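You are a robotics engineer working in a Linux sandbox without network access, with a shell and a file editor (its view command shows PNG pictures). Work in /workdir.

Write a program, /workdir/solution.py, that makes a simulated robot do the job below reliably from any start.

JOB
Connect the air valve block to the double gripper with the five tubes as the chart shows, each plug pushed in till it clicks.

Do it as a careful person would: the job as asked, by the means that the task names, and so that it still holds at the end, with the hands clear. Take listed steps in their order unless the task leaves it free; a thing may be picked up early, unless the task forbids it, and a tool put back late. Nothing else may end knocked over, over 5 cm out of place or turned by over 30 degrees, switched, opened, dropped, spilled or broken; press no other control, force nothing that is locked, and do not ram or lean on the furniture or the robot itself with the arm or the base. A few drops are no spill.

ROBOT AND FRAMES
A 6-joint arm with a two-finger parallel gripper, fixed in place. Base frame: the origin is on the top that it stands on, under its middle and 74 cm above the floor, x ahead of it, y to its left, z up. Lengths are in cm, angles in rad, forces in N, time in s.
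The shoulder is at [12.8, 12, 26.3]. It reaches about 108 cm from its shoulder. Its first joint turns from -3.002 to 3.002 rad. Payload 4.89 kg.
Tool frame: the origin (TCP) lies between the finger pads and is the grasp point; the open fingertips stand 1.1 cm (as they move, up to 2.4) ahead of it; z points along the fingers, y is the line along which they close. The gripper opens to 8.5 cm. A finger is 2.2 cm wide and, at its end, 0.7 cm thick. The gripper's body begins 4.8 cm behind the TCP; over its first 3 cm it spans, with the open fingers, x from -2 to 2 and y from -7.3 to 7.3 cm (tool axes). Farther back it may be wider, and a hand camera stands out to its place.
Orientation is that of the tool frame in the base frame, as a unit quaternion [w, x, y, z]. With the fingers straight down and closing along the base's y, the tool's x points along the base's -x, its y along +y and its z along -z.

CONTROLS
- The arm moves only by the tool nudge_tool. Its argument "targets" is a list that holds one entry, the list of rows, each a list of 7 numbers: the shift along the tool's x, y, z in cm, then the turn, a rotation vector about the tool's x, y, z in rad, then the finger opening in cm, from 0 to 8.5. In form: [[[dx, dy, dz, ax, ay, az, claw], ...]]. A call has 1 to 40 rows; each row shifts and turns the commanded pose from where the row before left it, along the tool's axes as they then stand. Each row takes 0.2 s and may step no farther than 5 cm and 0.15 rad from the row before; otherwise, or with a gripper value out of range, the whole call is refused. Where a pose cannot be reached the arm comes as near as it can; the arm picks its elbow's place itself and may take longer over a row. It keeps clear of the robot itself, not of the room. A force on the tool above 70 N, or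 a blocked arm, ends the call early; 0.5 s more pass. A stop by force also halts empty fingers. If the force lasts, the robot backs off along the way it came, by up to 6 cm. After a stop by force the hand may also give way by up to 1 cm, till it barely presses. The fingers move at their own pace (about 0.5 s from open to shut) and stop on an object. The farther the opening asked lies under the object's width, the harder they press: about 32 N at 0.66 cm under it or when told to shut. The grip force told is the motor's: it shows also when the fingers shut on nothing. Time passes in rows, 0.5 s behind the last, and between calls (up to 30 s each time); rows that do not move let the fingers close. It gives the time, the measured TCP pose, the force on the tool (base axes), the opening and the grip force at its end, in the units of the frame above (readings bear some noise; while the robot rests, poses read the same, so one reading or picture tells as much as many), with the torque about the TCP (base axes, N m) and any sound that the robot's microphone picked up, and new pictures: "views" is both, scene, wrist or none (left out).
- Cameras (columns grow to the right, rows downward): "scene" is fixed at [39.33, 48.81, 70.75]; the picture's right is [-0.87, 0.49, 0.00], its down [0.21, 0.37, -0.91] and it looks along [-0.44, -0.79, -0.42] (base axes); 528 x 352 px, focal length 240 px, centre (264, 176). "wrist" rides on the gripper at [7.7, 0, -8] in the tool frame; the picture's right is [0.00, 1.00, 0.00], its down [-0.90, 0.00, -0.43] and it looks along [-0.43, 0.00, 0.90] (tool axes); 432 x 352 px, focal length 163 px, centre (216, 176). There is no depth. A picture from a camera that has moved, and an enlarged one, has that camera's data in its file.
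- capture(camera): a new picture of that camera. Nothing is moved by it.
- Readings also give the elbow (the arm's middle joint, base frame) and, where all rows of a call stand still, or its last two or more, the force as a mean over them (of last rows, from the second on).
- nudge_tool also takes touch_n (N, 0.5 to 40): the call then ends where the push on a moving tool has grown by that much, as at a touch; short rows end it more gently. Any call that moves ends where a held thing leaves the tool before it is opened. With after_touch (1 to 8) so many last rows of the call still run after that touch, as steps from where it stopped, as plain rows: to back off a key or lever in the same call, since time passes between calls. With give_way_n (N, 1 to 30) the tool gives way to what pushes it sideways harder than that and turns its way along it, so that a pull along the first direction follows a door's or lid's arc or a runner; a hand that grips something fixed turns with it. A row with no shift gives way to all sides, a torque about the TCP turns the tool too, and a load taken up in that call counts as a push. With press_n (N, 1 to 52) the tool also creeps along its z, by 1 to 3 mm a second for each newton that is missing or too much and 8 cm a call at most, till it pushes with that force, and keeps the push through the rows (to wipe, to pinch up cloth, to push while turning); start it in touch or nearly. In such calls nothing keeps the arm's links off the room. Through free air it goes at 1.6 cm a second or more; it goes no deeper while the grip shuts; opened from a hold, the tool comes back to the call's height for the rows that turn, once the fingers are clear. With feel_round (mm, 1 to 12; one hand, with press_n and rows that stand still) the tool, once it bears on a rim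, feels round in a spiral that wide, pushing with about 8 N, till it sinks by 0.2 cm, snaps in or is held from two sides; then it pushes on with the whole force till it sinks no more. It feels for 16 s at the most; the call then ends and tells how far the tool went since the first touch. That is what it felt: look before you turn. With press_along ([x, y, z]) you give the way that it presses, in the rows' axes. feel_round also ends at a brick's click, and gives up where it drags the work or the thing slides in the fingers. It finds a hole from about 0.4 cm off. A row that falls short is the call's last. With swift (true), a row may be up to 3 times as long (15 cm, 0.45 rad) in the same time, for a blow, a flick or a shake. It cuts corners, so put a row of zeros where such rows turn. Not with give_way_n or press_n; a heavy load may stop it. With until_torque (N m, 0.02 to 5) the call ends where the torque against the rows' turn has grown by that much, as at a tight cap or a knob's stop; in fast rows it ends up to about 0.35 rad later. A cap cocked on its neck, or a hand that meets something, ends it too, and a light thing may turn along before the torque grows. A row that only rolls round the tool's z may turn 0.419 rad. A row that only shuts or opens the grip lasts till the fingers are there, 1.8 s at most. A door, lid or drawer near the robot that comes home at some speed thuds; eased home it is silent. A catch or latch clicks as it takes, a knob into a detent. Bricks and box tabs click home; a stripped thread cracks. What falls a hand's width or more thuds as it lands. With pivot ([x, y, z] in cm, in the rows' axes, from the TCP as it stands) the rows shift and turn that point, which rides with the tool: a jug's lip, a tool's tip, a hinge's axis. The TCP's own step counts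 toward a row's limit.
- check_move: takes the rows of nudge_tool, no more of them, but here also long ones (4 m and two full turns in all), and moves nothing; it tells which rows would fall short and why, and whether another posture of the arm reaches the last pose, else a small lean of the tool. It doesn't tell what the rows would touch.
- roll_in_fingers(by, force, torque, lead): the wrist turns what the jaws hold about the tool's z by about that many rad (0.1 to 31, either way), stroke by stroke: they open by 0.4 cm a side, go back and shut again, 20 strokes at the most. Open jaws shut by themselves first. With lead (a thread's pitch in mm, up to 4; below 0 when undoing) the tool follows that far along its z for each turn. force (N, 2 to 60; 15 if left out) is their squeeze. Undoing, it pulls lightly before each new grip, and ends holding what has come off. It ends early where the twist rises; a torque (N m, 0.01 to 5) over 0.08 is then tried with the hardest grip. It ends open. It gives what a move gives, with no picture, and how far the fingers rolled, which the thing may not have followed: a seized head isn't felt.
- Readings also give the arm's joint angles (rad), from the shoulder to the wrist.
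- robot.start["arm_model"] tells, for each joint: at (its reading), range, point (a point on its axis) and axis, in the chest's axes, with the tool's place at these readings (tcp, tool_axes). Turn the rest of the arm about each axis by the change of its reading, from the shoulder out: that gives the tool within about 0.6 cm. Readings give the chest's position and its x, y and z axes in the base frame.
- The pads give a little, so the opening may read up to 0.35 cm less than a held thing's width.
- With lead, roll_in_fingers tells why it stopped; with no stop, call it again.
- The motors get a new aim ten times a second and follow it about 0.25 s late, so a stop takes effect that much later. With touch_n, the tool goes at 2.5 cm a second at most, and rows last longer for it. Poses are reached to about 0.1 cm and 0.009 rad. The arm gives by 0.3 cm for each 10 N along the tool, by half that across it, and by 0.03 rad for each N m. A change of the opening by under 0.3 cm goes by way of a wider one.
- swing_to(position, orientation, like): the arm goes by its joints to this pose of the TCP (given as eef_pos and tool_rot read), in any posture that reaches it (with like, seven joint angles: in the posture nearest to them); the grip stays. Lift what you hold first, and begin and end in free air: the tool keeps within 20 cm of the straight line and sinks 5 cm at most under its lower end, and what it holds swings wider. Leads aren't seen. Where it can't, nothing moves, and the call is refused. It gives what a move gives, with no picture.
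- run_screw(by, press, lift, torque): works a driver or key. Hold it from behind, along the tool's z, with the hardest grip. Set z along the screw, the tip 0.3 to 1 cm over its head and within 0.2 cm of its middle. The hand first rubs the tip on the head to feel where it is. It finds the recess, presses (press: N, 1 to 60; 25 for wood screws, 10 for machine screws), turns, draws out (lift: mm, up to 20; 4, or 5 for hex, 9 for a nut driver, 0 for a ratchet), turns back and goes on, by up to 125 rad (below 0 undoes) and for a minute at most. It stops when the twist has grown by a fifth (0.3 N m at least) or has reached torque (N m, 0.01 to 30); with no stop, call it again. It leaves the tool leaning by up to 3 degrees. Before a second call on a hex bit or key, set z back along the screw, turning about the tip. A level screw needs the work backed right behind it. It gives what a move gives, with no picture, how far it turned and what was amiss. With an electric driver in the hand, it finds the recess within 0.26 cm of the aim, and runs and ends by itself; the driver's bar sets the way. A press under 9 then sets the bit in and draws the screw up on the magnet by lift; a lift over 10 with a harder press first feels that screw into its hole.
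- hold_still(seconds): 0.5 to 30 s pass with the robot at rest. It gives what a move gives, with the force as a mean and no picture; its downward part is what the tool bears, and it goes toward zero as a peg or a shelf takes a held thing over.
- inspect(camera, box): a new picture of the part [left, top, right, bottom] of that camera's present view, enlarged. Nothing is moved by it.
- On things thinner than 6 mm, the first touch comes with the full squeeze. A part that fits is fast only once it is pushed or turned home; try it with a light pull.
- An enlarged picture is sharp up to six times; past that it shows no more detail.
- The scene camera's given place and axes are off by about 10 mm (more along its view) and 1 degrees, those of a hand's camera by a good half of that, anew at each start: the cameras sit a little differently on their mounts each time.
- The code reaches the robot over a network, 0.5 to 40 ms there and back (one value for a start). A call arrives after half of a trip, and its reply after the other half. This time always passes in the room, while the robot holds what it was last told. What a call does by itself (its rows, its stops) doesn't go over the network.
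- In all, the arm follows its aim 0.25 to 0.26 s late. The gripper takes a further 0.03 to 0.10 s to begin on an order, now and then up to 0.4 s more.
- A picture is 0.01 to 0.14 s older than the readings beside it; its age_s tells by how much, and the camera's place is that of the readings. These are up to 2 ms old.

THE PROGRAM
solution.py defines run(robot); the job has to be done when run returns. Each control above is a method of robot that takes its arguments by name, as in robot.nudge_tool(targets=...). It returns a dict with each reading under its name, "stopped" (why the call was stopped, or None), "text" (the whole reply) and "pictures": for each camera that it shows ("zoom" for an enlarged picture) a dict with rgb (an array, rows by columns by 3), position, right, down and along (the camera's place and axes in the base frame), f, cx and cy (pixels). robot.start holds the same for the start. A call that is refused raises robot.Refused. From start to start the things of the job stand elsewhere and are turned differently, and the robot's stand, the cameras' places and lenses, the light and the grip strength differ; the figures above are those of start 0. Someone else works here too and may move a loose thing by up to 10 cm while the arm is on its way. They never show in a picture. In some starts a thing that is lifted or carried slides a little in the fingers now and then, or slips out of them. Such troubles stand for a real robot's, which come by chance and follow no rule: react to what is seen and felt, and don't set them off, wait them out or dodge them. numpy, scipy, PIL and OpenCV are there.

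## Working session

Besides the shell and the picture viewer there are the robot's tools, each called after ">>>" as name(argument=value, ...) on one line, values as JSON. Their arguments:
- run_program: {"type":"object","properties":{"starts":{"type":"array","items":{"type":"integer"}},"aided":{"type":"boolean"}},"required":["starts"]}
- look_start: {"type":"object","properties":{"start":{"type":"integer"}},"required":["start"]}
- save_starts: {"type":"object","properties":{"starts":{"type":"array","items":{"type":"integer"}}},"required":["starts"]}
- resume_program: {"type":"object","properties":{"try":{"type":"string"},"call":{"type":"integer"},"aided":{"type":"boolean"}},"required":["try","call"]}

Start 0 reads:
clock: 0.0
eef_pos: [48.9, -9.05, 40.5]
tool_rot: [0.0, 0.0, 1.0, 0.0]
force: [0.8, -1.0, 0.1]
torque: [0.02, 0.0, -0.01]
grip_width: 8.52
grasp_force: 0.0
joint angles: [-0.518, -0.171, 0.0, 1.831, 1.66, 1.571, -0.518]
elbow: [-0.0, 4.2, 68.28]
chest position: [-0.12, -0.0, 26.31]
chest axes: [[1.0, 0.001, 0.0], [-0.001, 1.0, 0.0], [0.0, 0.0, 1.0]]
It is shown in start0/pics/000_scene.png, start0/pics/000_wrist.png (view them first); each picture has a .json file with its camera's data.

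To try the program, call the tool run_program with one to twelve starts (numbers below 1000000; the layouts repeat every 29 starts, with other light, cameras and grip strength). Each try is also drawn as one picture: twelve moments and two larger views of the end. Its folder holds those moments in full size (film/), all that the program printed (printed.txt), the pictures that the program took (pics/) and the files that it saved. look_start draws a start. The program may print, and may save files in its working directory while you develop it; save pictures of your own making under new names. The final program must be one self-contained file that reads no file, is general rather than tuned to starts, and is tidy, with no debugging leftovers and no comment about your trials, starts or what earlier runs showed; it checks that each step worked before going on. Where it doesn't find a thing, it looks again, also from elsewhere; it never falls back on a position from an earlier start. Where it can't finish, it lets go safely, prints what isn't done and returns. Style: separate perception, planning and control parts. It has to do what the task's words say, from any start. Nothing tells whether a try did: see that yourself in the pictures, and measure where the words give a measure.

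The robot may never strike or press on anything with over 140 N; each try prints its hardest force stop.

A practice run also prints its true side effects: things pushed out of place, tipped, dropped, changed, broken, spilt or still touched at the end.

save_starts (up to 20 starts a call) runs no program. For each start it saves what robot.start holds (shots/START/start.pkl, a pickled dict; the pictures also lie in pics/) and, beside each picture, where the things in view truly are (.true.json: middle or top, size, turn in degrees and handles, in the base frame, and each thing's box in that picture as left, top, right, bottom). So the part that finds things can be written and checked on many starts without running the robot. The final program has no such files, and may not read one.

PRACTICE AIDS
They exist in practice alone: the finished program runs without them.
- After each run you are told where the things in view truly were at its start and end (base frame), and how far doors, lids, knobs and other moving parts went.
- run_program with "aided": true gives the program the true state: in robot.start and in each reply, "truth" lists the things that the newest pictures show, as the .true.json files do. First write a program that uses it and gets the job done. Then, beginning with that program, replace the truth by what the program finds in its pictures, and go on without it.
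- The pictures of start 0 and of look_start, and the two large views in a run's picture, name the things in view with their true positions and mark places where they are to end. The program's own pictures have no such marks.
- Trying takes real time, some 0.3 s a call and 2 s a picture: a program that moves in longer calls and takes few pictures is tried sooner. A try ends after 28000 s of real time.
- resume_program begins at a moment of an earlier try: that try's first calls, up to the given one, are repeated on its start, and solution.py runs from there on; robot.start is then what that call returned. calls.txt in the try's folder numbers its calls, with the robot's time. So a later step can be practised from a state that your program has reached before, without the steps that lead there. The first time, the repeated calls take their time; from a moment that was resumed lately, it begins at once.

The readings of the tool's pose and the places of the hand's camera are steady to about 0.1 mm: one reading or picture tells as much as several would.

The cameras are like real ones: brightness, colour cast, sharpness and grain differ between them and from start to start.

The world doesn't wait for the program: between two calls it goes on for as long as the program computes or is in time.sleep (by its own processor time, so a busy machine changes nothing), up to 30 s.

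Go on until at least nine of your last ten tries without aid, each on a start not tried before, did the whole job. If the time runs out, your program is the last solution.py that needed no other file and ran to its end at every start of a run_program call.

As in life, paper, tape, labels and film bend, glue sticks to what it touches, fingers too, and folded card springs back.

```bash
cd /workdir; ls -laR . | head -50; cat start0/pics/*.json; nproc; free -g
```

```text
.:
total 16
drwxr-xr-x  4 agent agent 4096 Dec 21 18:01 .
drwxr-xr-x 22 root  root  4096 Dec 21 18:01 ..
drwxr-xr-x  2 agent agent 4096 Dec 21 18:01 pics
drwxr-xr-x  3 agent agent 4096 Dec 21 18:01 start0

./pics:
total 8
drwxr-xr-x 2 agent agent 4096 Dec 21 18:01 .
drwxr-xr-x 4 agent agent 4096 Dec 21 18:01 ..

./start0:
total 12
drwxr-xr-x 3 agent agent 4096 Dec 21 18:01 .
drwxr-xr-x 4 agent agent 4096 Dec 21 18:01 ..
drwxr-xr-x 2 agent agent 4096 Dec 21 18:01 pics

./start0/pics:
total 448
drwxr-xr-x 2 agent agent   4096 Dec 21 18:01 .
drwxr-xr-x 3 agent agent   4096 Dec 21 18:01 ..
-rw-r--r-- 1 agent agent    195 Jan  1  1970 000_scene.json
-rw-r--r-- 1 agent agent 243185 Jan  1  1970 000_scene.png
-rw-r--r-- 1 agent agent    190 Jan  1  1970 000_wrist.json
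-rw-r--r-- 1 agent agent 193815 Jan  1  1970 000_wrist.png
{"position": [39.33, 48.81, 70.75], "right": [-0.8721, 0.4893, 0.0], "down": [0.2066, 0.3682, -0.9065], "along": [-0.4436, -0.7906, -0.4222], "f": 239.8, "cx": 264.0, "cy": 176.0, "age_s": 0.097}{"position": [41.19, -9.05, 48.41], "right": [0.0, 1.0, -0.0012], "down": [0.9026, 0.0005, 0.4304], "along": [0.4304, -0.0011, -0.9026], "f": 163.1, "cx": 216.0, "cy": 176.0, "age_s": 0.017}2
               total        used        free      shared  buff/cache   available
Mem:               3           0           3           0           0           3
Swap:              0           0           0
```

View /workdir/start0/pics/000_scene.png

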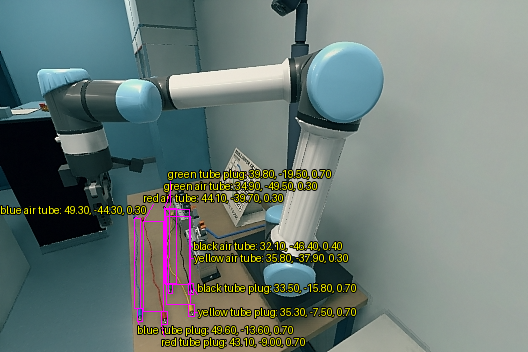

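View /workdir/start0/pics/000_wrist.png

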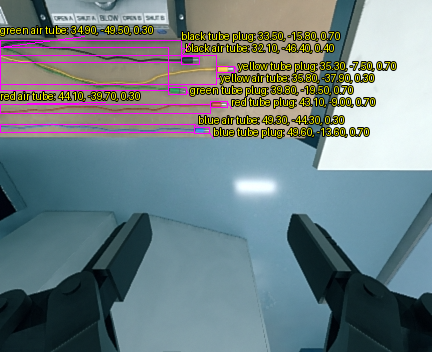

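>>> save_starts(starts=[0,1,2,3,4,5,6,7,8,9,10,11,12,13,14,15,16,17,18,19])

```text
shots/0: start.pkl, pics/000_scene.true.json, pics/000_wrist.true.json
shots/1: start.pkl, pics/000_scene.true.json, pics/000_wrist.true.json
shots/2: start.pkl, pics/000_scene.true.json, pics/000_wrist.true.json
shots/3: start.pkl, pics/000_scene.true.json, pics/000_wrist.true.json
shots/4: start.pkl, pics/000_scene.true.json, pics/000_wrist.true.json
shots/5: start.pkl, pics/000_scene.true.json, pics/000_wrist.true.json
shots/6: start.pkl, pics/000_scene.true.json, pics/000_wrist.true.json
shots/7: start.pkl, pics/000_scene.true.json, pics/000_wrist.true.json
shots/8: start.pkl, pics/000_scene.true.json, pics/000_wrist.true.json
shots/9: start.pkl, pics/000_scene.true.json, pics/000_wrist.true.json
shots/10: start.pkl, pics/000_scene.true.json, pics/000_wrist.true.json
shots/11: start.pkl, pics/000_scene.true.json, pics/000_wrist.true.json
shots/12: start.pkl, pics/000_scene.true.json, pics/000_wrist.true.json
shots/13: start.pkl, pics/000_scene.true.json, pics/000_wrist.true.json
shots/14: start.pkl, pics/000_scene.true.json, pics/000_wrist.true.json
shots/15: start.pkl, pics/000_scene.true.json, pics/000_wrist.true.json
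shots/16: start.pkl, pics/000_scene.true.json, pics/000_wrist.true.json
shots/17: start.pkl, pics/000_scene.true.json, pics/000_wrist.true.json
shots/18: start.pkl, pics/000_scene.true.json, pics/000_wrist.true.json
shots/19: start.pkl, pics/000_scene.true.json, pics/000_wrist.true.json
```

>>> look_start(start=1)

```text
clock: 0.0
eef_pos: [19.66, -57.02, 39.49]
tool_rot: [0.0, 0.0, 1.0, 0.0]
force: [-0.2, 0.3, -0.8]
torque: [0.0, -0.01, 0.02]
grip_width: 8.54
grasp_force: 0.1
joint angles: [-1.567, 0.192, 0.0, 1.489, 1.681, 1.571, -1.566]
elbow: [6.56, -8.2, 68.07]
chest position: [0.0, 0.01, 26.31]
chest axes: [[1.0, 0.0004, 0.0], [-0.0004, 1.0, 0.0], [0.0, 0.0, 1.0]]
pictures: runs/002_start1/pics/000_scene.png, runs/002_start1/pics/000_wrist.png
```

```bash
cd /workdir; ls shots/0 shots/0/pics; cat shots/0/pics/000_scene.true.json; echo; cat shots/0/pics/000_wrist.true.json; echo; python3 -c "
import pickle
d=pickle.load(open('shots/0/start.pkl','rb'))
for k,v in d.items():
    if k=='pictures':
        for c,p in v.items(): print(c,{a:(b if a!='rgb' else b.shape) for a,b in p.items()})
    else: print(k,v)
"; python3 -V; pip list 2>/dev/null
```

```text
shots/0:
pics
start.pkl

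shots/0/pics:
000_scene.json
000_scene.png
000_scene.true.json
000_wrist.json
000_wrist.png
000_wrist.true.json
{"time_s": 0.0, "things": [{"name": "blue air tube", "centre": [49.3, -44.3, 0.3], "corners": [[49.6, -15.5, 0.7], [48.9, -73.1, 0.7], [48.9, -73.1, 0.7], [49.6, -15.5, 0.7]], "top_z": 0.7, "box": [134, 218, 140, 308]}, {"name": "blue tube plug", "centre": [49.6, -13.6, 0.7], "size": [1.4, 1.4, 4.3], "yaw": 179.0, "tilt": 90, "foot_top_z": [0.0, 1.4], "box": [137, 308, 142, 321]}, {"name": "red air tube", "centre": [44.1, -39.7, 0.3], "corners": [[43.1, -10.9, 0.7], [45.2, -68.5, 0.7], [45.2, -68.5, 0.7], [43.1, -10.9, 0.7]], "top_z": 0.7, "box": [143, 221, 163, 311]}, {"name": "red tube plug", "centre": [43.1, -9.0, 0.7], "size": [1.4, 1.4, 4.3], "yaw": -178.0, "tilt": 90, "foot_top_z": [0.0, 1.4], "box": [161, 311, 167, 324]}, {"name": "green air tube", "centre": [34.9, -49.5, 0.3], "corners": [[28.6, -77.4, 0.7], [28.6, -77.4, 0.7], [39.7, -21.4, 0.7], [39.7, -21.4, 0.7]], "top_z": 0.7, "box": [164, 208, 176, 283]}, {"name": "green tube plug", "centre": [39.8, -19.5, 0.7], "size": [1.4, 1.4, 4.3], "yaw": 174.0, "tilt": 90, "foot_top_z": [-0.1, 1.5], "box": [168, 283, 172, 293]}, {"name": "yellow air tube", "centre": [35.8, -37.9, 0.3], "corners": [[31.5, -66.0, 0.8], [31.5, -66.0, 0.8], [35.3, -9.5, 0.7], [35.3, -9.5, 0.7]], "top_z": 0.8, "box": [166, 216, 190, 304]}, {"name": "yellow tube plug", "centre": [35.3, -7.5, 0.7], "size": [1.4, 1.4, 4.3], "yaw": 0.0, "tilt": 90, "foot_top_z": [0.0, 1.4], "box": [188, 304, 194, 316]}, {"name": "black air tube", "centre": [32.1, -46.4, 0.4], "corners": [[33.5, -17.7, 0.7], [33.6, -74.8, 0.7], [33.6, -74.8, 0.7], [33.5, -17.7, 0.7]], "top_z": 0.7, "box": [165, 209, 189, 284]}, {"name": "black tube plug", "centre": [33.5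, -15.8, 0.7], "size": [1.4, 1.4, 4.3], "yaw": 1.0, "tilt": 90, "foot_top_z": [-0.1, 1.5], "box": [188, 283, 193, 294]}]}
{"time_s": 0.0, "things": [{"name": "blue air tube", "centre": [49.3, -44.3, 0.3], "corners": [[49.6, -15.5, 0.7], [48.9, -73.1, 0.7], [48.9, -73.1, 0.7], [49.6, -15.5, 0.7]], "top_z": 0.7, "box": [0, 124, 194, 132]}, {"name": "blue tube plug", "centre": [49.6, -13.6, 0.7], "size": [1.4, 1.4, 4.3], "yaw": 179.0, "tilt": 90, "foot_top_z": [0.0, 1.4], "box": [194, 127, 209, 133]}, {"name": "red air tube", "centre": [44.1, -39.7, 0.3], "corners": [[43.1, -10.9, 0.7], [45.2, -68.5, 0.7], [45.2, -68.5, 0.7], [43.1, -10.9, 0.7]], "top_z": 0.7, "box": [0, 104, 210, 113]}, {"name": "red tube plug", "centre": [43.1, -9.0, 0.7], "size": [1.4, 1.4, 4.3], "yaw": -178.0, "tilt": 90, "foot_top_z": [0.0, 1.4], "box": [210, 101, 227, 107]}, {"name": "green air tube", "centre": [34.9, -49.5, 0.3], "corners": [[28.6, -77.4, 0.7], [28.6, -77.4, 0.7], [39.7, -21.4, 0.7], [39.7, -21.4, 0.7]], "top_z": 0.7, "box": [0, 47, 168, 90]}, {"name": "green tube plug", "centre": [39.8, -19.5, 0.7], "size": [1.4, 1.4, 4.3], "yaw": 174.0, "tilt": 90, "foot_top_z": [-0.1, 1.5], "box": [168, 87, 186, 94]}, {"name": "yellow air tube", "centre": [35.8, -37.9, 0.3], "corners": [[31.5, -66.0, 0.8], [31.5, -66.0, 0.8], [35.3, -9.5, 0.7], [35.3, -9.5, 0.7]], "top_z": 0.8, "box": [0, 55, 216, 84]}, {"name": "yellow tube plug", "centre": [35.3, -7.5, 0.7], "size": [1.4, 1.4, 4.3], "yaw": 0.0, "tilt": 90, "foot_top_z": [0.0, 1.4], "box": [216, 66, 234, 72]}, {"name": "black air tube", "centre": [32.1, -46.4, 0.4], "corners": [[33.5, -17.7, 0.7], [33.6, -74.8, 0.7], [33.6, -74.8, 0.7], [33.5, -17.7, 0.7]], "top_z": 0.7, "box": [0, 40, 181, 62]}, {"name": "black tube plug", "centre": [33.5, -15.8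, 0.7], "size": [1.4, 1.4, 4.3], "yaw": 1.0, "tilt": 90, "foot_top_z": [-0.1, 1.5], "box": [181, 56, 199, 64]}]}
stopped None
text clock: 0.0
eef_pos: [48.9, -9.05, 40.5]
tool_rot: [0.0, 0.0, 1.0, 0.0]
force: [0.8, -1.0, 0.1]
torque: [0.02, 0.0, -0.01]
grip_width: 8.52
grasp_force: 0.0
joint angles: [-0.518, -0.171, 0.0, 1.831, 1.66, 1.571, -0.518]
elbow: [-0.0, 4.2, 68.28]
chest position: [-0.12, -0.0, 26.31]
chest axes: [[1.0, 0.001, 0.0], [-0.001, 1.0, 0.0], [0.0, 0.0, 1.0]]
clock 0.0
eef_pos [48.9, -9.05, 40.5]
tool_rot [0.0, 0.0, 1.0, 0.0]
force [0.8, -1.0, 0.1]
torque [0.02, 0.0, -0.01]
grip_width 8.52
grasp_force 0.0
joint angles [-0.518, -0.171, 0.0, 1.831, 1.66, 1.571, -0.518]
elbow [-0.0, 4.2, 68.28]
chest position [-0.12, -0.0, 26.31]
chest axes [[1.0, 0.001, 0.0], [-0.001, 1.0, 0.0], [0.0, 0.0, 1.0]]
scene {'position': array([39.33, 48.81, 70.75]), 'right': array([-0.8721,  0.4893,  0.    ]), 'down': array([ 0.2066,  0.3682, -0.9065]), 'along': array([-0.4436, -0.7906, -0.4222]), 'f': 239.8, 'cx': 264.0, 'cy': 176.0, 'age_s': 0.097, 'rgb': (352, 528, 3)}
wrist {'position': array([41.19, -9.05, 48.41]), 'right': array([ 0.    ,  1.    , -0.0012]), 'down': array([9.026e-01, 5.000e-04, 4.304e-01]), 'along': array([ 0.4304, -0.0011, -0.9026]), 'f': 163.1, 'cx': 216.0, 'cy': 176.0, 'age_s': 0.017, 'rgb': (352, 432, 3)}
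arm_model {'at': [-0.51854, -0.17034, 0.0, 1.83068, 1.66033, 1.5708, -0.51749], 'range': [[-2.96706, 2.96706], [-1.65806, 1.95477], [0.0, 0.0], [0.03491, 2.86234], [-1.15192, 4.76475], [-2.96706, 2.96706], [-3.05433, 3.05433]], 'point': [[6.0, 0.0, 0.0], [12.84, 11.99, 0.0], [12.84, 11.99, 0.0], [0.09, 4.18, 41.89], [34.0, -15.17, 38.39], [40.29, -4.14, 38.39], [48.98, -9.09, 28.39]], 'axis': [[0.0, 0.0, 1.0], [0.4955, 0.8686, 0.0], [0.0, 0.0, 0.0], [0.4955, 0.8686, 0.0], [-0.4955, -0.8686, 0.0], [-0.8686, 0.4955, -0.0001], [0.0001, 0.0, -1.0]], 'slides': [False, False, False, False, False, False, False], 'tcp': [48.98, -9.09, 14.18], 'tool_axes': [[-1.0, 0.001, -0.0001], [0.001, 1.0, 0.0], [0.0001, 0.0, -1.0]]}
Python 3.13.15
```

View /workdir/runs/002_start1/pics/000_scene.png

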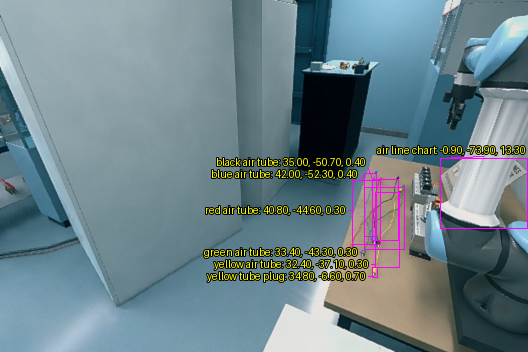

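View /workdir/runs/002_start1/pics/000_wrist.png

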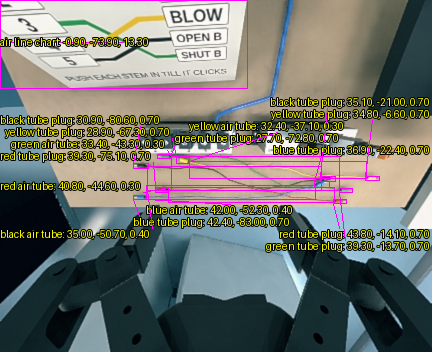

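```bash
cd /workdir; python3 -c "
import pickle,numpy as np,json,cv2,scipy
print(cv2.__version__, scipy.__version__, np.__version__)
from PIL import Image
from scipy.spatial.transform import Rotation as R
W=[];S=[]
names=set()
for i in range(20):
    d=pickle.load(open(f'shots/{i}/start.pkl','rb'))
    w=d['pictures']['wrist'];s=d['pictures']['scene']
    q=d['tool_rot'];Rt=R.from_quat([q[1],q[2],q[3],q[0]]).as_matrix()
    print(i,d['eef_pos'],q,'cam',np.round(Rt.T@(w['position']-d['eef_pos']),1),np.round(Rt.T@w['along'],2),np.round(Rt.T@w['right'],2),w['f'],w['rgb'].shape,'| scene',s['position'],s['f'],s['rgb'].shape)
    W.append(w['rgb']);S.append(s['rgb'])
    for c in ('scene','wrist'):
        for t in json.load(open(f'shots/{i}/pics/000_{c}.true.json'))['things']:
            names.add(t['name'])
            if 'tube' not in t['name']: print('    ',t)
print(names)
for nm,L in (('w',W),('s',S)):
  for k in range(2):
    im=np.zeros((352*3,528*4,3),np.uint8)
    for j,a in enumerate(L[k*12:k*12+12]):
        im[(j//4)*352:(j//4)*352+a.shape[0],(j%4)*528:(j%4)*528+a.shape[1]]=a
    Image.fromarray(im).save(f'pics/sheet_{nm}{k}.png')
"; fc-list | head; find / -name "*.ttf" -o -name "*.otf" 2>/dev/null | head -30
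```

```text
4.12.0 1.16.1 2.3.5
0 [48.9, -9.05, 40.5] [0.0, 0.0, 1.0, 0.0] cam [ 7.7  0.  -7.9] [-0.43 -0.    0.9 ] [0. 1. 0.] 163.1 (352, 432, 3) | scene [39.33 48.81 70.75] 239.8 (352, 528, 3)
1 [19.66, -57.02, 39.49] [0.0, 0.0, 1.0, 0.0] cam [ 7.7 -0.  -7.9] [-0.43 -0.    0.9 ] [-0.  1.  0.] 163.1 (352, 432, 3) | scene [40.6  63.83 70.64] 261.0 (352, 528, 3)
     {'name': 'air line chart', 'centre': [-0.9, -73.9, 13.3], 'size': [42.0, 19.3, 26.5], 'yaw': 93.0, 'tilt': 0, 'foot_top_z': [0.0, 26.5], 'box': [440, 158, 527, 228]}
     {'name': 'air line chart', 'centre': [-0.9, -73.9, 13.3], 'size': [42.0, 19.3, 26.5], 'yaw': 93.0, 'tilt': 0, 'foot_top_z': [0.0, 26.5], 'box': [0, 0, 247, 88]}
2 [50.44, -27.19, 42.1] [0.0, 0.0, 1.0, 0.0] cam [ 7.7 -0.  -7.9] [-0.43  0.    0.9 ] [0. 1. 0.] 163.1 (352, 432, 3) | scene [40.27 63.71 54.66] 255.6 (352, 528, 3)
3 [11.83, -53.19, 34.82] [0.0, 0.0, 1.0, 0.0] cam [ 7.7  0.  -7.9] [-0.43 -0.    0.9 ] [-0.  1.  0.] 163.1 (352, 432, 3) | scene [40.2  48.74 54.59] 230.0 (352, 528, 3)
     {'name': 'air line chart', 'centre': [0.2, -58.4, 13.3], 'size': [42.0, 19.3, 26.5], 'yaw': 98.0, 'tilt': 0, 'foot_top_z': [0.0, 26.5], 'box': [347, 109, 438, 152]}
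     {'name': 'air line chart', 'centre': [0.2, -58.4, 13.3], 'size': [42.0, 19.3, 26.5], 'yaw': 98.0, 'tilt': 0, 'foot_top_z': [0.0, 26.5], 'box': [0, 0, 375, 136]}
4 [53.04, -22.7, 35.74] [0.0, 0.0, 1.0, 0.0] cam [ 7.7  0.  -7.9] [-0.43 -0.    0.9 ] [0. 1. 0.] 163.1 (352, 432, 3) | scene [40.25 63.67 54.73] 206.9 (352, 528, 3)
5 [-4.73, -55.71, 36.22] [0.0, 0.0, 1.0, 0.0] cam [ 7.7  0.  -7.9] [-0.43 -0.    0.9 ] [-0.  1. -0.] 163.1 (352, 432, 3) | scene [ 21.64 -65.03  53.92] 176.9 (352, 528, 3)
     {'name': 'air line chart', 'centre': [-6.9, -61.8, 13.3], 'size': [42.0, 19.3, 26.5], 'yaw': 78.0, 'tilt': 0, 'foot_top_z': [0.0, 26.5], 'box': [209, 14, 428, 177]}
     {'name': 'air line chart', 'centre': [-6.9, -61.8, 13.3], 'size': [42.0, 19.3, 26.5], 'yaw': 78.0, 'tilt': 0, 'foot_top_z': [0.0, 26.5], 'box': [0, 49, 364, 169]}
6 [35.77, -25.83, 37.27] [0.0, 0.0, 1.0, 0.0] cam [ 7.7  0.  -7.9] [-0.43 -0.    0.9 ] [0. 1. 0.] 163.1 (352, 432, 3) | scene [ 39.54 -49.61  70.  ] 176.9 (352, 528, 3)
7 [49.16, -25.36, 37.55] [0.0, 0.0, 1.0, 0.0] cam [ 7.7 -0.  -7.9] [-0.43  0.    0.9 ] [ 0.  1. -0.] 163.1 (352, 432, 3) | scene [22.82 49.09 70.5 ] 270.1 (352, 528, 3)
8 [24.57, -55.25, 43.3] [0.0, 0.0, 1.0, 0.0] cam [ 7.7 -0.  -7.9] [-0.43  0.    0.9 ] [0. 1. 0.] 163.1 (352, 432, 3) | scene [40.38 48.72 54.68] 220.3 (352, 528, 3)
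     {'name': 'air line chart', 'centre': [6.5, -65.4, 13.3], 'size': [42.0, 19.3, 26.5], 'yaw': 100.0, 'tilt': 0, 'foot_top_z': [0.0, 26.5], 'box': [363, 116, 417, 190]}
     {'name': 'air line chart', 'centre': [6.5, -65.4, 13.3], 'size': [42.0, 19.3, 26.5], 'yaw': 100.0, 'tilt': 0, 'foot_top_z': [0.0, 26.5], 'box': [0, 0, 285, 110]}
9 [29.12, -33.51, 34.36] [0.0, 0.0, 1.0, 0.0] cam [ 7.7  0.  -7.9] [-0.43 -0.    0.9 ] [-0.  1.  0.] 163.1 (352, 432, 3) | scene [39.19 63.83 54.9 ] 256.6 (352, 528, 3)
10 [58.37, -15.79, 43.21] [0.0, 0.0, 1.0, 0.0] cam [ 7.7  0.  -7.9] [-0.43  0.    0.9 ] [-0.  1. -0.] 163.1 (352, 432, 3) | scene [40.36 63.57 55.05] 201.5 (352, 528, 3)
11 [-4.72, -55.79, 43.54] [0.0, 0.0, 1.0, 0.0] cam [ 7.7 -0.  -7.9] [-0.43  0.    0.9 ] [ 0.  1. -0.] 163.1 (352, 432, 3) | scene [ 21.98 -64.66  69.92] 176.9 (352, 528, 3)
     {'name': 'air line chart', 'centre': [-1.9, -73.3, 13.3], 'size': [42.0, 19.3, 26.5], 'yaw': 84.0, 'tilt': 0, 'foot_top_z': [0.0, 26.5], 'box': [93, 158, 233, 352]}
     {'name': 'air line chart', 'centre': [-1.9, -73.3, 13.3], 'size': [42.0, 19.3, 26.5], 'yaw': 84.0, 'tilt': 0, 'foot_top_z': [0.0, 26.5], 'box': [0, 92, 241, 171]}
12 [45.66, -15.42, 36.84] [0.0, 0.0, 1.0, 0.0] cam [ 7.7  0.  -7.9] [-0.43 -0.    0.9 ] [-0.  1.  0.] 163.1 (352, 432, 3) | scene [21.54 63.93 70.43] 232.2 (352, 528, 3)
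13 [45.32, 16.0, 35.96] [0.0, 0.0, 1.0, 0.0] cam [ 7.7 -0.  -7.9] [-0.43  0.    0.9 ] [ 0.  1. -0.] 163.1 (352, 432, 3) | scene [22.12 63.66 54.7 ] 261.4 (352, 528, 3)
14 [6.54, -55.69, 38.02] [0.0, 0.0, 1.0, 0.0] cam [ 7.7 -0.  -7.9] [-0.43  0.    0.9 ] [-0.  1. -0.] 163.1 (352, 432, 3) | scene [ 39.53 -49.63  70.  ] 184.7 (352, 528, 3)
     {'name': 'air line chart', 'centre': [0.2, -53.0, 13.3], 'size': [42.0, 19.3, 26.5], 'yaw': 78.0, 'tilt': 0, 'foot_top_z': [0.0, 26.5], 'box': [86, 103, 255, 220]}
     {'name': 'air line chart', 'centre': [0.2, -53.0, 13.3], 'size': [42.0, 19.3, 26.5], 'yaw': 78.0, 'tilt': 0, 'foot_top_z': [0.0, 26.5], 'box': [46, 0, 432, 157]}
15 [53.47, -16.73, 34.12] [0.0, 0.0, 1.0, 0.0] cam [ 7.7  0.  -7.9] [-0.43  0.    0.9 ] [-0.  1. -0.] 163.1 (352, 432, 3) | scene [40.95 48.9  54.98] 210.7 (352, 528, 3)
16 [34.22, -46.31, 42.27] [0.0, 0.0, 1.0, 0.0] cam [ 7.7 -0.  -7.9] [-0.43 -0.    0.9 ] [0. 1. 0.] 163.1 (352, 432, 3) | scene [39.24 63.89 70.7 ] 251.2 (352, 528, 3)
17 [3.48, -46.9, 34.59] [0.0, 0.0, 1.0, 0.0] cam [ 7.7  0.  -7.9] [-0.43 -0.    0.9 ] [-0.  1.  0.] 163.1 (352, 432, 3) | scene [ 39.72 -64.4   54.03] 176.9 (352, 528, 3)
     {'name': 'air line chart', 'centre': [3.4, -67.2, 13.3], 'size': [42.0, 19.3, 26.5], 'yaw': 84.0, 'tilt': 0, 'foot_top_z': [0.0, 26.5], 'box': [0, 94, 216, 309]}
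     {'name': 'air line chart', 'centre': [3.4, -67.2, 13.3], 'size': [42.0, 19.3, 26.5], 'yaw': 84.0, 'tilt': 0, 'foot_top_z': [0.0, 26.5], 'box': [0, 80, 224, 173]}
18 [44.3, -44.1, 39.38] [0.0, 0.0, 1.0, 0.0] cam [ 7.7 -0.  -7.9] [-0.43 -0.    0.9 ] [-0.  1.  0.] 163.1 (352, 432, 3) | scene [40.56 63.76 54.72] 266.2 (352, 528, 3)
19 [40.38, -27.54, 38.96] [0.0, 0.0, 1.0, 0.0] cam [ 7.7  0.  -7.9] [-0.43  0.    0.9 ] [ 0.  1. -0.] 163.1 (352, 432, 3) | scene [40.7  48.78 54.85] 217.6 (352, 528, 3)
{'red air tube', 'yellow air tube', 'blue tube plug', 'red tube plug', 'blue air tube', 'air line chart', 'black air tube', 'green air tube', 'black tube plug', 'green tube plug', 'yellow tube plug'}
```

View /workdir/pics/sheet_w0.png

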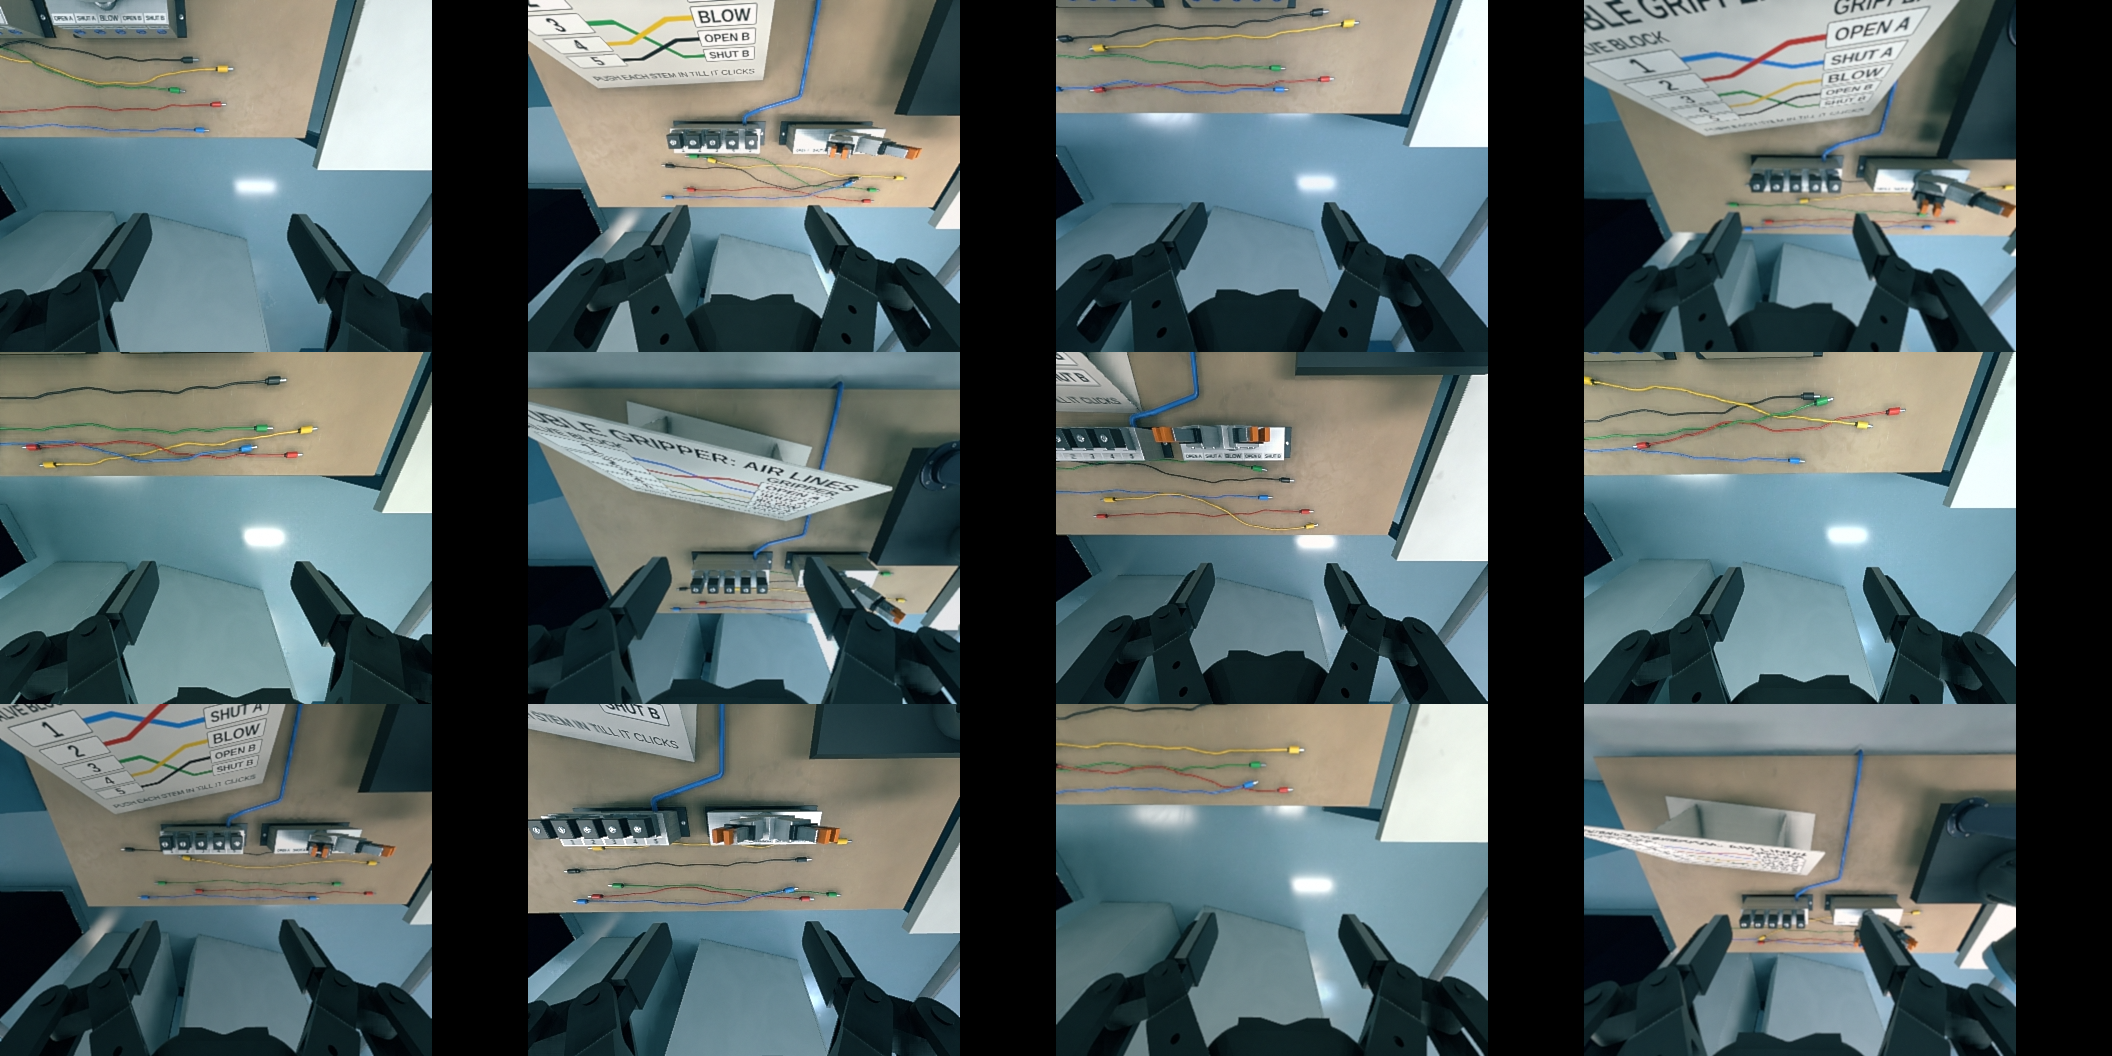

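View /workdir/pics/sheet_s0.png

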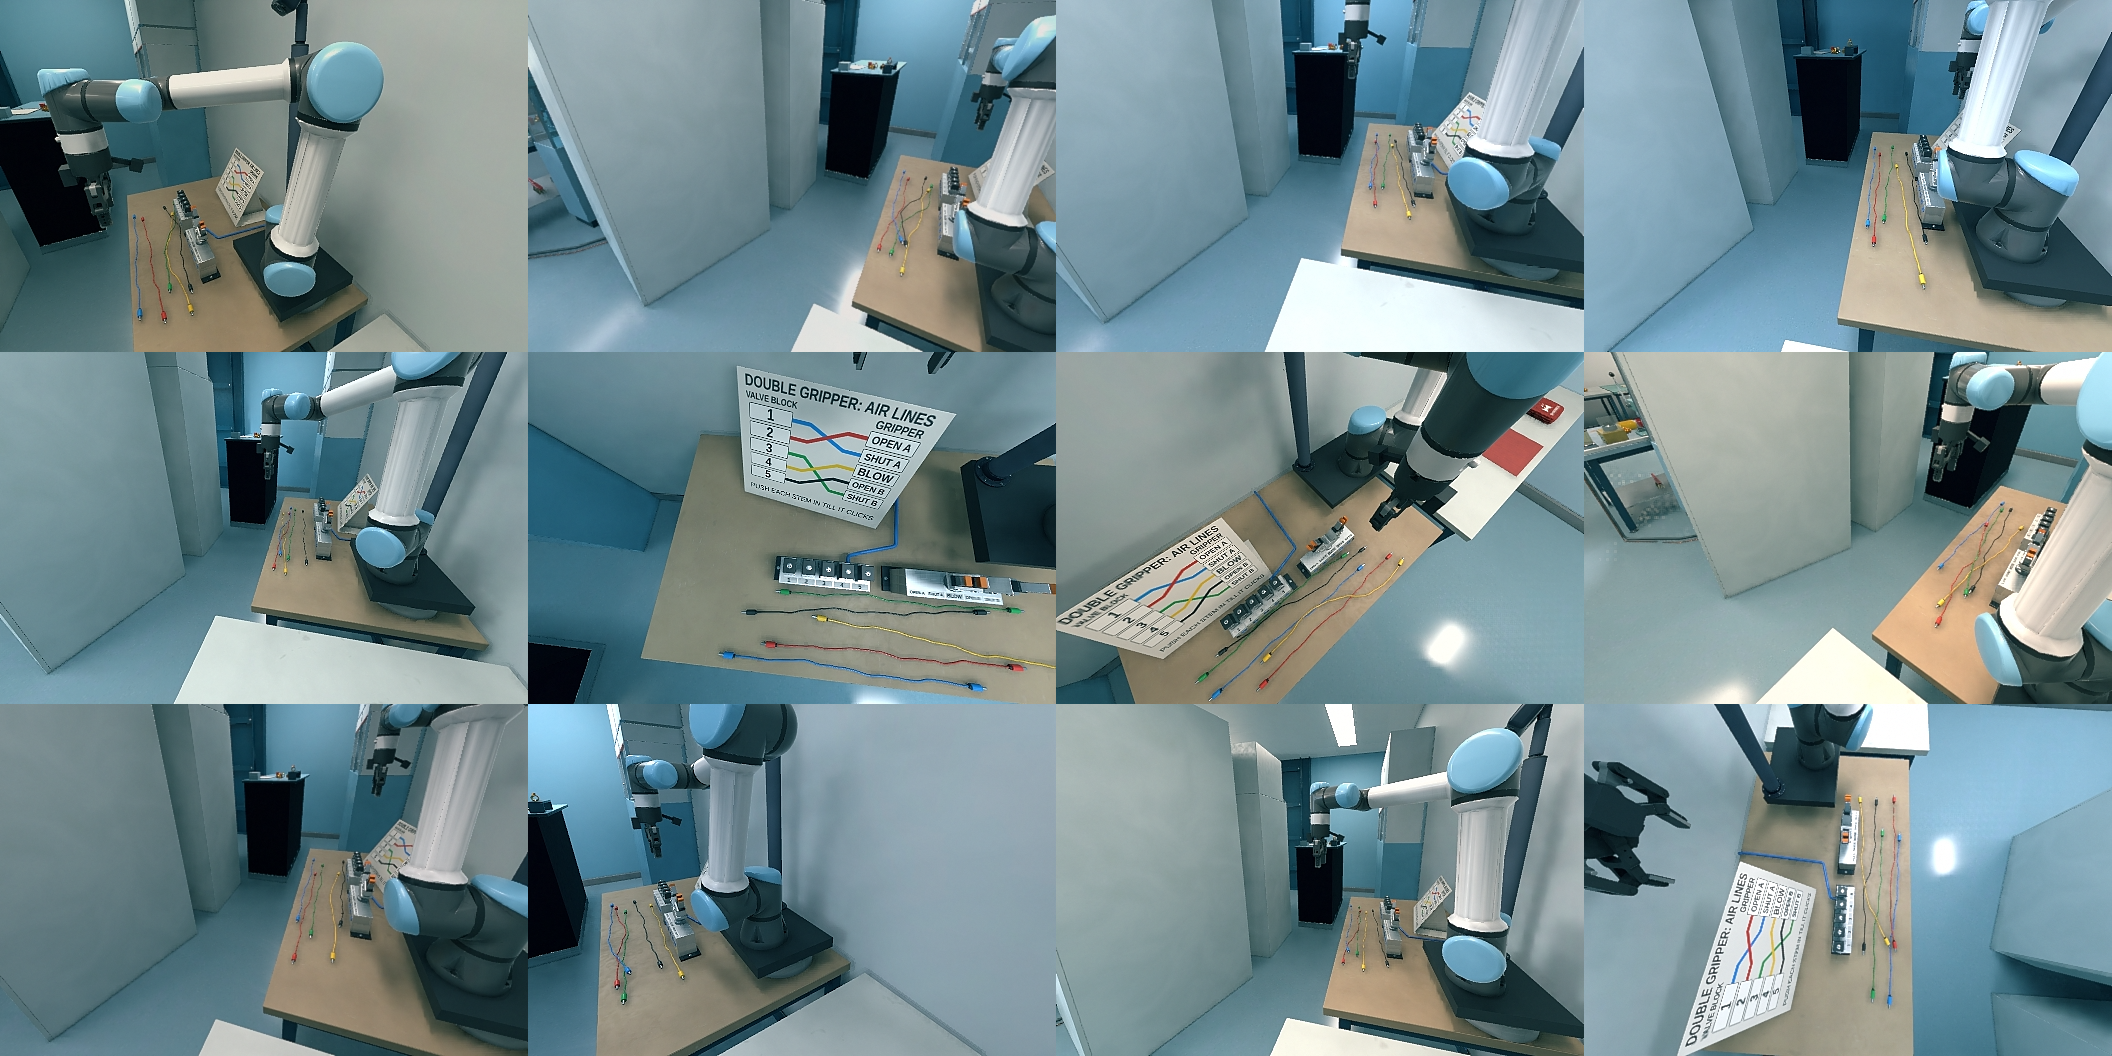

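```bash
cd /workdir; mkdir -p dev; cat > dev/base.py <<'EOF'
import numpy as np, cv2, pickle
from scipy.spatial.transform import Rotation as Rot
def qmat(q): return Rot.from_quat([q[1],q[2],q[3],q[0]]).as_matrix()
R0=np.diag([-1.,1,-1])
def tool(yaw,lean=0.):
    return Rot.from_euler('z',yaw).as_matrix()@R0@Rot.from_euler('y',lean).as_matrix()
class Arm:
    def __init__(s,robot):
        s.r=robot; s.take(robot.start); s.p=s.mp.copy(); s.R=s.mR.copy(); s.claw=8.5; s.log=[]
    def take(s,o):
        s.o=o; s.mp=np.array(o['eef_pos'],float); s.mR=qmat(o['tool_rot']); return o
    def rows(s,p,R,claw,step=4.,turn=.13):
        rv=Rot.from_matrix(s.R.T@R).as_rotvec()
        n=max(1,int(np.ceil(max(np.linalg.norm(p-s.p)/step,np.linalg.norm(rv)/turn))))
        out=[];Rc=s.R.copy();d=(p-s.p)/n;dR=Rot.from_rotvec(rv/n).as_matrix()
        for i in range(n):
            out.append([*map(float,Rc.T@d),*map(float,rv/n),float(claw)]);Rc=Rc@dR
        return out
    def go(s,p=None,R=None,claw=None,step=4.,turn=.13,**k):
        p=s.p if p is None else np.array(p,float);R=s.R if R is None else R;claw=s.claw if claw is None else claw
        rows=s.rows(p,R,claw,step,turn)
        for i in range(0,len(rows),40):
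            o=s.take(s.r.nudge_tool(targets=[rows[i:i+40]],**k))
        s.p=p;s.R=R;s.claw=claw
        print('go',np.round(p,2),'err',np.round(s.mp-p,2),np.round(Rot.from_matrix(s.mR@R.T).as_rotvec(),4),'q',o['joint angles'],'F',o['force'],'w',o['grip_width'],o['stopped'])
        if o['stopped']: s.p=s.mp.copy();s.R=s.mR.copy()
        return o
    def shot(s,box=None,cam='wrist'):
        o=s.r.capture(camera=cam) if box is None else s.r.inspect(camera=cam,box=box)
        s.log.append((s.mp.copy(),s.mR.copy(),s.o['grip_width'],o)); return o
    def save(s): pickle.dump(s.log,open('log.pkl','wb'))
EOF
cat dev/base.py > solution.py; cat >> solution.py <<'EOF'
def run(robot):
    a=Arm(robot)
    a.go([35,-42,40],tool(-np.pi/2))
    o=a.shot(); print({k:v for k,v in o.items() if k!='pictures'})
    a.go([35,-42,35],tool(-np.pi+.001))
    a.shot()
    o=a.shot([108,0,324,176]); print({k:v for k,v in o.items() if k!='pictures'}); print({k:(v if k!='rgb' else v.shape) for k,v in o['pictures']['zoom'].items()})
    for y in (-30,-57):
        a.go([35,y,15],tool(-np.pi+.001))
        a.shot(); a.shot([108,88,324,264])
        a.go([33,y,8],tool(-np.pi+.001,-0.5))
        a.shot(); a.shot([108,60,324,236]); o=a.shot([180,120,252,178])
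        print({k:(v if k!='rgb' else v.shape) for k,v in o['pictures']['zoom'].items()})
        a.shot(cam='scene')
    a.go([35,-57,20],tool(-np.pi+.001,-0.8))
    a.shot()
    a.go(claw=3); a.shot()
    a.go(claw=0); a.shot()
    print(a.o['text'])
    a.save()
EOF
```

```text
(no output)
```

>>> run_program(starts=[0], aided=true)

```text
start 0: the program ran to its end; ended at 19 s after 27 calls; force stops 0; side effects: none; picture: runs/003_start0/film.png
truly, at the start (base frame, cm): blue air tube middle [49.3, -44.3, 0.3]; blue tube plug middle [49.6, -13.6, 0.7], turned 179.0 degrees; red air tube middle [44.1, -39.7, 0.3]; red tube plug middle [43.1, -9.0, 0.7], turned -178.0 degrees; green air tube middle [34.9, -49.5, 0.3]; green tube plug middle [39.8, -19.5, 0.7], turned 174.0 degrees; yellow air tube middle [35.8, -37.9, 0.3]; yellow tube plug middle [35.3, -7.5, 0.7], turned 0.0 degrees; black air tube middle [32.1, -46.4, 0.4]; black tube plug middle [33.5, -15.8, 0.7], turned 1.0 degrees
truly, at the end (base frame, cm): blue air tube middle [49.3, -44.3, 0.3]; blue tube plug middle [49.6, -13.6, 0.7], turned 179.0 degrees; red air tube middle [44.1, -39.7, 0.3]; red tube plug middle [43.1, -9.0, 0.7], turned -178.0 degrees; green air tube middle [34.9, -49.5, 0.3]; green tube plug middle [28.4, -79.3, 0.7], turned -7.0 degrees; green tube plug middle [39.8, -19.5, 0.7], turned 174.0 degrees; yellow air tube middle [35.8, -37.9, 0.3]; yellow tube plug middle [31.1, -67.9, 0.7], turned 152.0 degrees; yellow tube plug middle [35.3, -7.5, 0.7], turned 0.0 degrees; black air tube middle [32.1, -46.4, 0.4]; black tube plug middle [34.0, -76.7, 0.7], turned -170.0 degrees; black tube plug middle [33.5, -15.8, 0.7], turned 1.0 degrees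; air line chart middle [-5.1, -61.8, 13.3], turned 85.0 degrees
 4.3], 'yaw': -170.0, 'tilt': 90, 'foot_top_z': [-0.1, 1.5]}, {'name': 'black tube plug', 'centre': [33.5, -15.8, 0.7], 'size': [1.4, 1.4, 4.3], 'yaw': 1.0, 'tilt': 90, 'foot_top_z': [-0.1, 1.5]}]}
{'position': array([ 42.77, -42.08,  42.88]), 'right': array([ 2.7e-03, -1.0e+00, -3.0e-04]), 'down': array([-0.9027, -0.0026,  0.4302]), 'along': array([-4.302e-01, -9.000e-04, -9.027e-01]), 'f': 326.3, 'cx': 216.0, 'cy': 352.0, 'age_s': 0.021, 'rgb': (352, 432, 3)}
go [ 35. -30.  15.] err [ 0.17  0.24 -0.09] [0.002 0.    0.005] q [-1.124, 0.087, 0.0, 2.337, 2.423, 1.569, 2.014] F [0.4, -0.1, 0.3] w 8.52 None
go [ 33. -30.   8.] err [0.03 0.04 0.04] [ 0.0019 -0.0008 -0.0015] q [-0.937, 0.4, 0.0, 2.178, 2.264, 1.967, 2.267] F [0.7, 0.0, 0.1] w 8.52 None
{'position': array([ 43.59, -29.94,  11.32]), 'right': array([ 1.e-04, -1.e+00,  8.e-04]), 'down': array([-5.868e-01,  6.000e-04,  8.098e-01]), 'along': array([-8.098e-01, -6.000e-04, -5.868e-01]), 'f': 978.8, 'cx': 216.0, 'cy': 338.0, 'age_s': 0.022, 'rgb': (352, 432, 3)}
go [ 35. -57.  15.] err [ 0.23 -0.14  0.2 ] [-0.002 -0.    -0.001] q [-1.309, 0.529, 0.0, 1.689, 2.22, 1.571, 1.833] F [0.3, 0.4, -0.2] w 8.52 None
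go [ 33. -57.   8.] err [-0.09 -0.09  0.03] [ 0.001  -0.0047  0.0029] q [-1.175, 0.74, 0.0, 1.567, 2.103, 2.025, 2.011] F [0.1, -0.3, 0.6] w 8.52 None
{'position': array([ 43.49, -57.03,  11.34]), 'right': array([ 4.4e-03, -1.0e+00, -3.0e-04]), 'down': array([-0.5899, -0.0028,  0.8075]), 'along': array([-0.8074, -0.0034, -0.5899]), 'f': 978.8, 'cx': 216.0, 'cy': 338.0, 'age_s': 0.021, 'rgb': (352, 432, 3)}
go [ 35. -57.  20.] err [ 0.1  -0.36  0.01] [-0.0003 -0.0007  0.0035] q [-1.072, 0.724, 0.0, 1.292, 1.562, 2.255, 2.229] F [-0.6, -0.1, 0.0] w 8.52 None
go [ 35. -57.  20.] err [ 0.1  -0.36  0.01] [-0.0003 -0.0007  0.0035] q [-1.072, 0.724, 0.0, 1.292, 1.562, 2.255, 2.229] F [-0.2, 0.5, -1.1] w 3.06 None
go [ 35. -57.  20.] err [ 0.1  -0.36  0.  ] [-0.0003 -0.0007  0.0035] q [-1.072, 0.724, 0.0, 1.292, 1.562, 2.255, 2.229] F [0.3, -0.2, 0.0] w 0.0 None
clock: 18.6
eef_pos: [35.1, -57.36, 20.0]
tool_rot: [0.001, 0.921, 0.002, -0.389]
force: [0.3, -0.2, 0.0]
mean force: [-0.19, 0.02, -0.27]
torque: [-0.04, 0.0, -0.01]
grip_width: 0.0
grasp_force: 26.2
joint angles: [-1.072, 0.724, 0.0, 1.292, 1.562, 2.255, 2.229]
elbow: [20.09, -24.22, 58.31]
joints allow a turn about the tool's z of: [0.698, -5.236]
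chest position: [-0.0, -0.02, 26.3]
chest axes: [[1.0, 0.0, 0.0], [0.0, 1.0, 0.0], [0.0, 0.0, 1.0]]
```

```bash
cd /workdir; ls runs/003_start0 runs/003_start0/pics; cat runs/003_start0/calls.txt | cut -c1-200; cat > dev/sheet.py <<'EOF'
import sys,glob,numpy as np
from PIL import Image, ImageDraw
def sheet(files,out,cols=4,scale=1):
    ims=[Image.open(f).convert('RGB') for f in files]
    ims=[i.resize((int(i.width*scale),int(i.height*scale)),Image.LANCZOS) if scale!=1 else i for i in ims]
    w=max(i.width for i in ims);h=max(i.height for i in ims)
    S=Image.new('RGB',(w*cols,h*((len(ims)+cols-1)//cols)))
    for k,(i,f) in enumerate(zip(ims,files)):
        ImageDraw.Draw(i).text((2,2),f.split('/')[-1],fill=(255,255,0))
        S.paste(i,((k%cols)*w,(k//cols)*h))
    S.save(out)
if __name__=='__main__':
    sheet(sys.argv[4:],sys.argv[1],int(sys.argv[2]),float(sys.argv[3]))
EOF
python3 dev/sheet.py pics/a.png 4 1 $(ls runs/003_start0/pics/*.png | grep -v scene)
```

```text
runs/003_start0:
calls.txt
film
film.png
log.pkl
pics
printed.txt
solution.py

runs/003_start0/pics:
000_scene.json
000_scene.png
000_wrist.json
000_wrist.png
002_wrist.json
002_wrist.png
005_wrist.json
005_wrist.png
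006_zoom.json
006_zoom.png
008_wrist.json
008_wrist.png
009_zoom.json
009_zoom.png
011_wrist.json
011_wrist.png
012_zoom.json
012_zoom.png
013_zoom.json
013_zoom.png
014_scene.json
014_scene.png
016_wrist.json
016_wrist.png
017_zoom.json
017_zoom.png
019_wrist.json
019_wrist.png
020_zoom.json
020_zoom.png
021_zoom.json
021_zoom.png
022_scene.json
022_scene.png
024_wrist.json
024_wrist.png
026_wrist.json
026_wrist.png
028_wrist.json
028_wrist.png
1 3.3 s nudge_tool
2 3.3 s capture
3 6.4 s nudge_tool
4 6.4 s capture
5 6.5 s inspect
6 8.9 s nudge_tool
7 8.9 s capture
8 9.0 s inspect
9 10.3 s nudge_tool
10 10.3 s capture
11 10.3 s inspect
12 10.3 s inspect
13 10.4 s capture
14 13.0 s nudge_tool
15 13.0 s capture
16 13.1 s inspect
17 14.4 s nudge_tool
18 14.4 s capture
19 14.4 s inspect
20 14.4 s inspect
21 14.4 s capture
22 16.5 s nudge_tool
23 16.5 s capture
24 17.6 s nudge_tool
25 17.7 s capture
26 18.6 s nudge_tool
27 18.6 s capture
```

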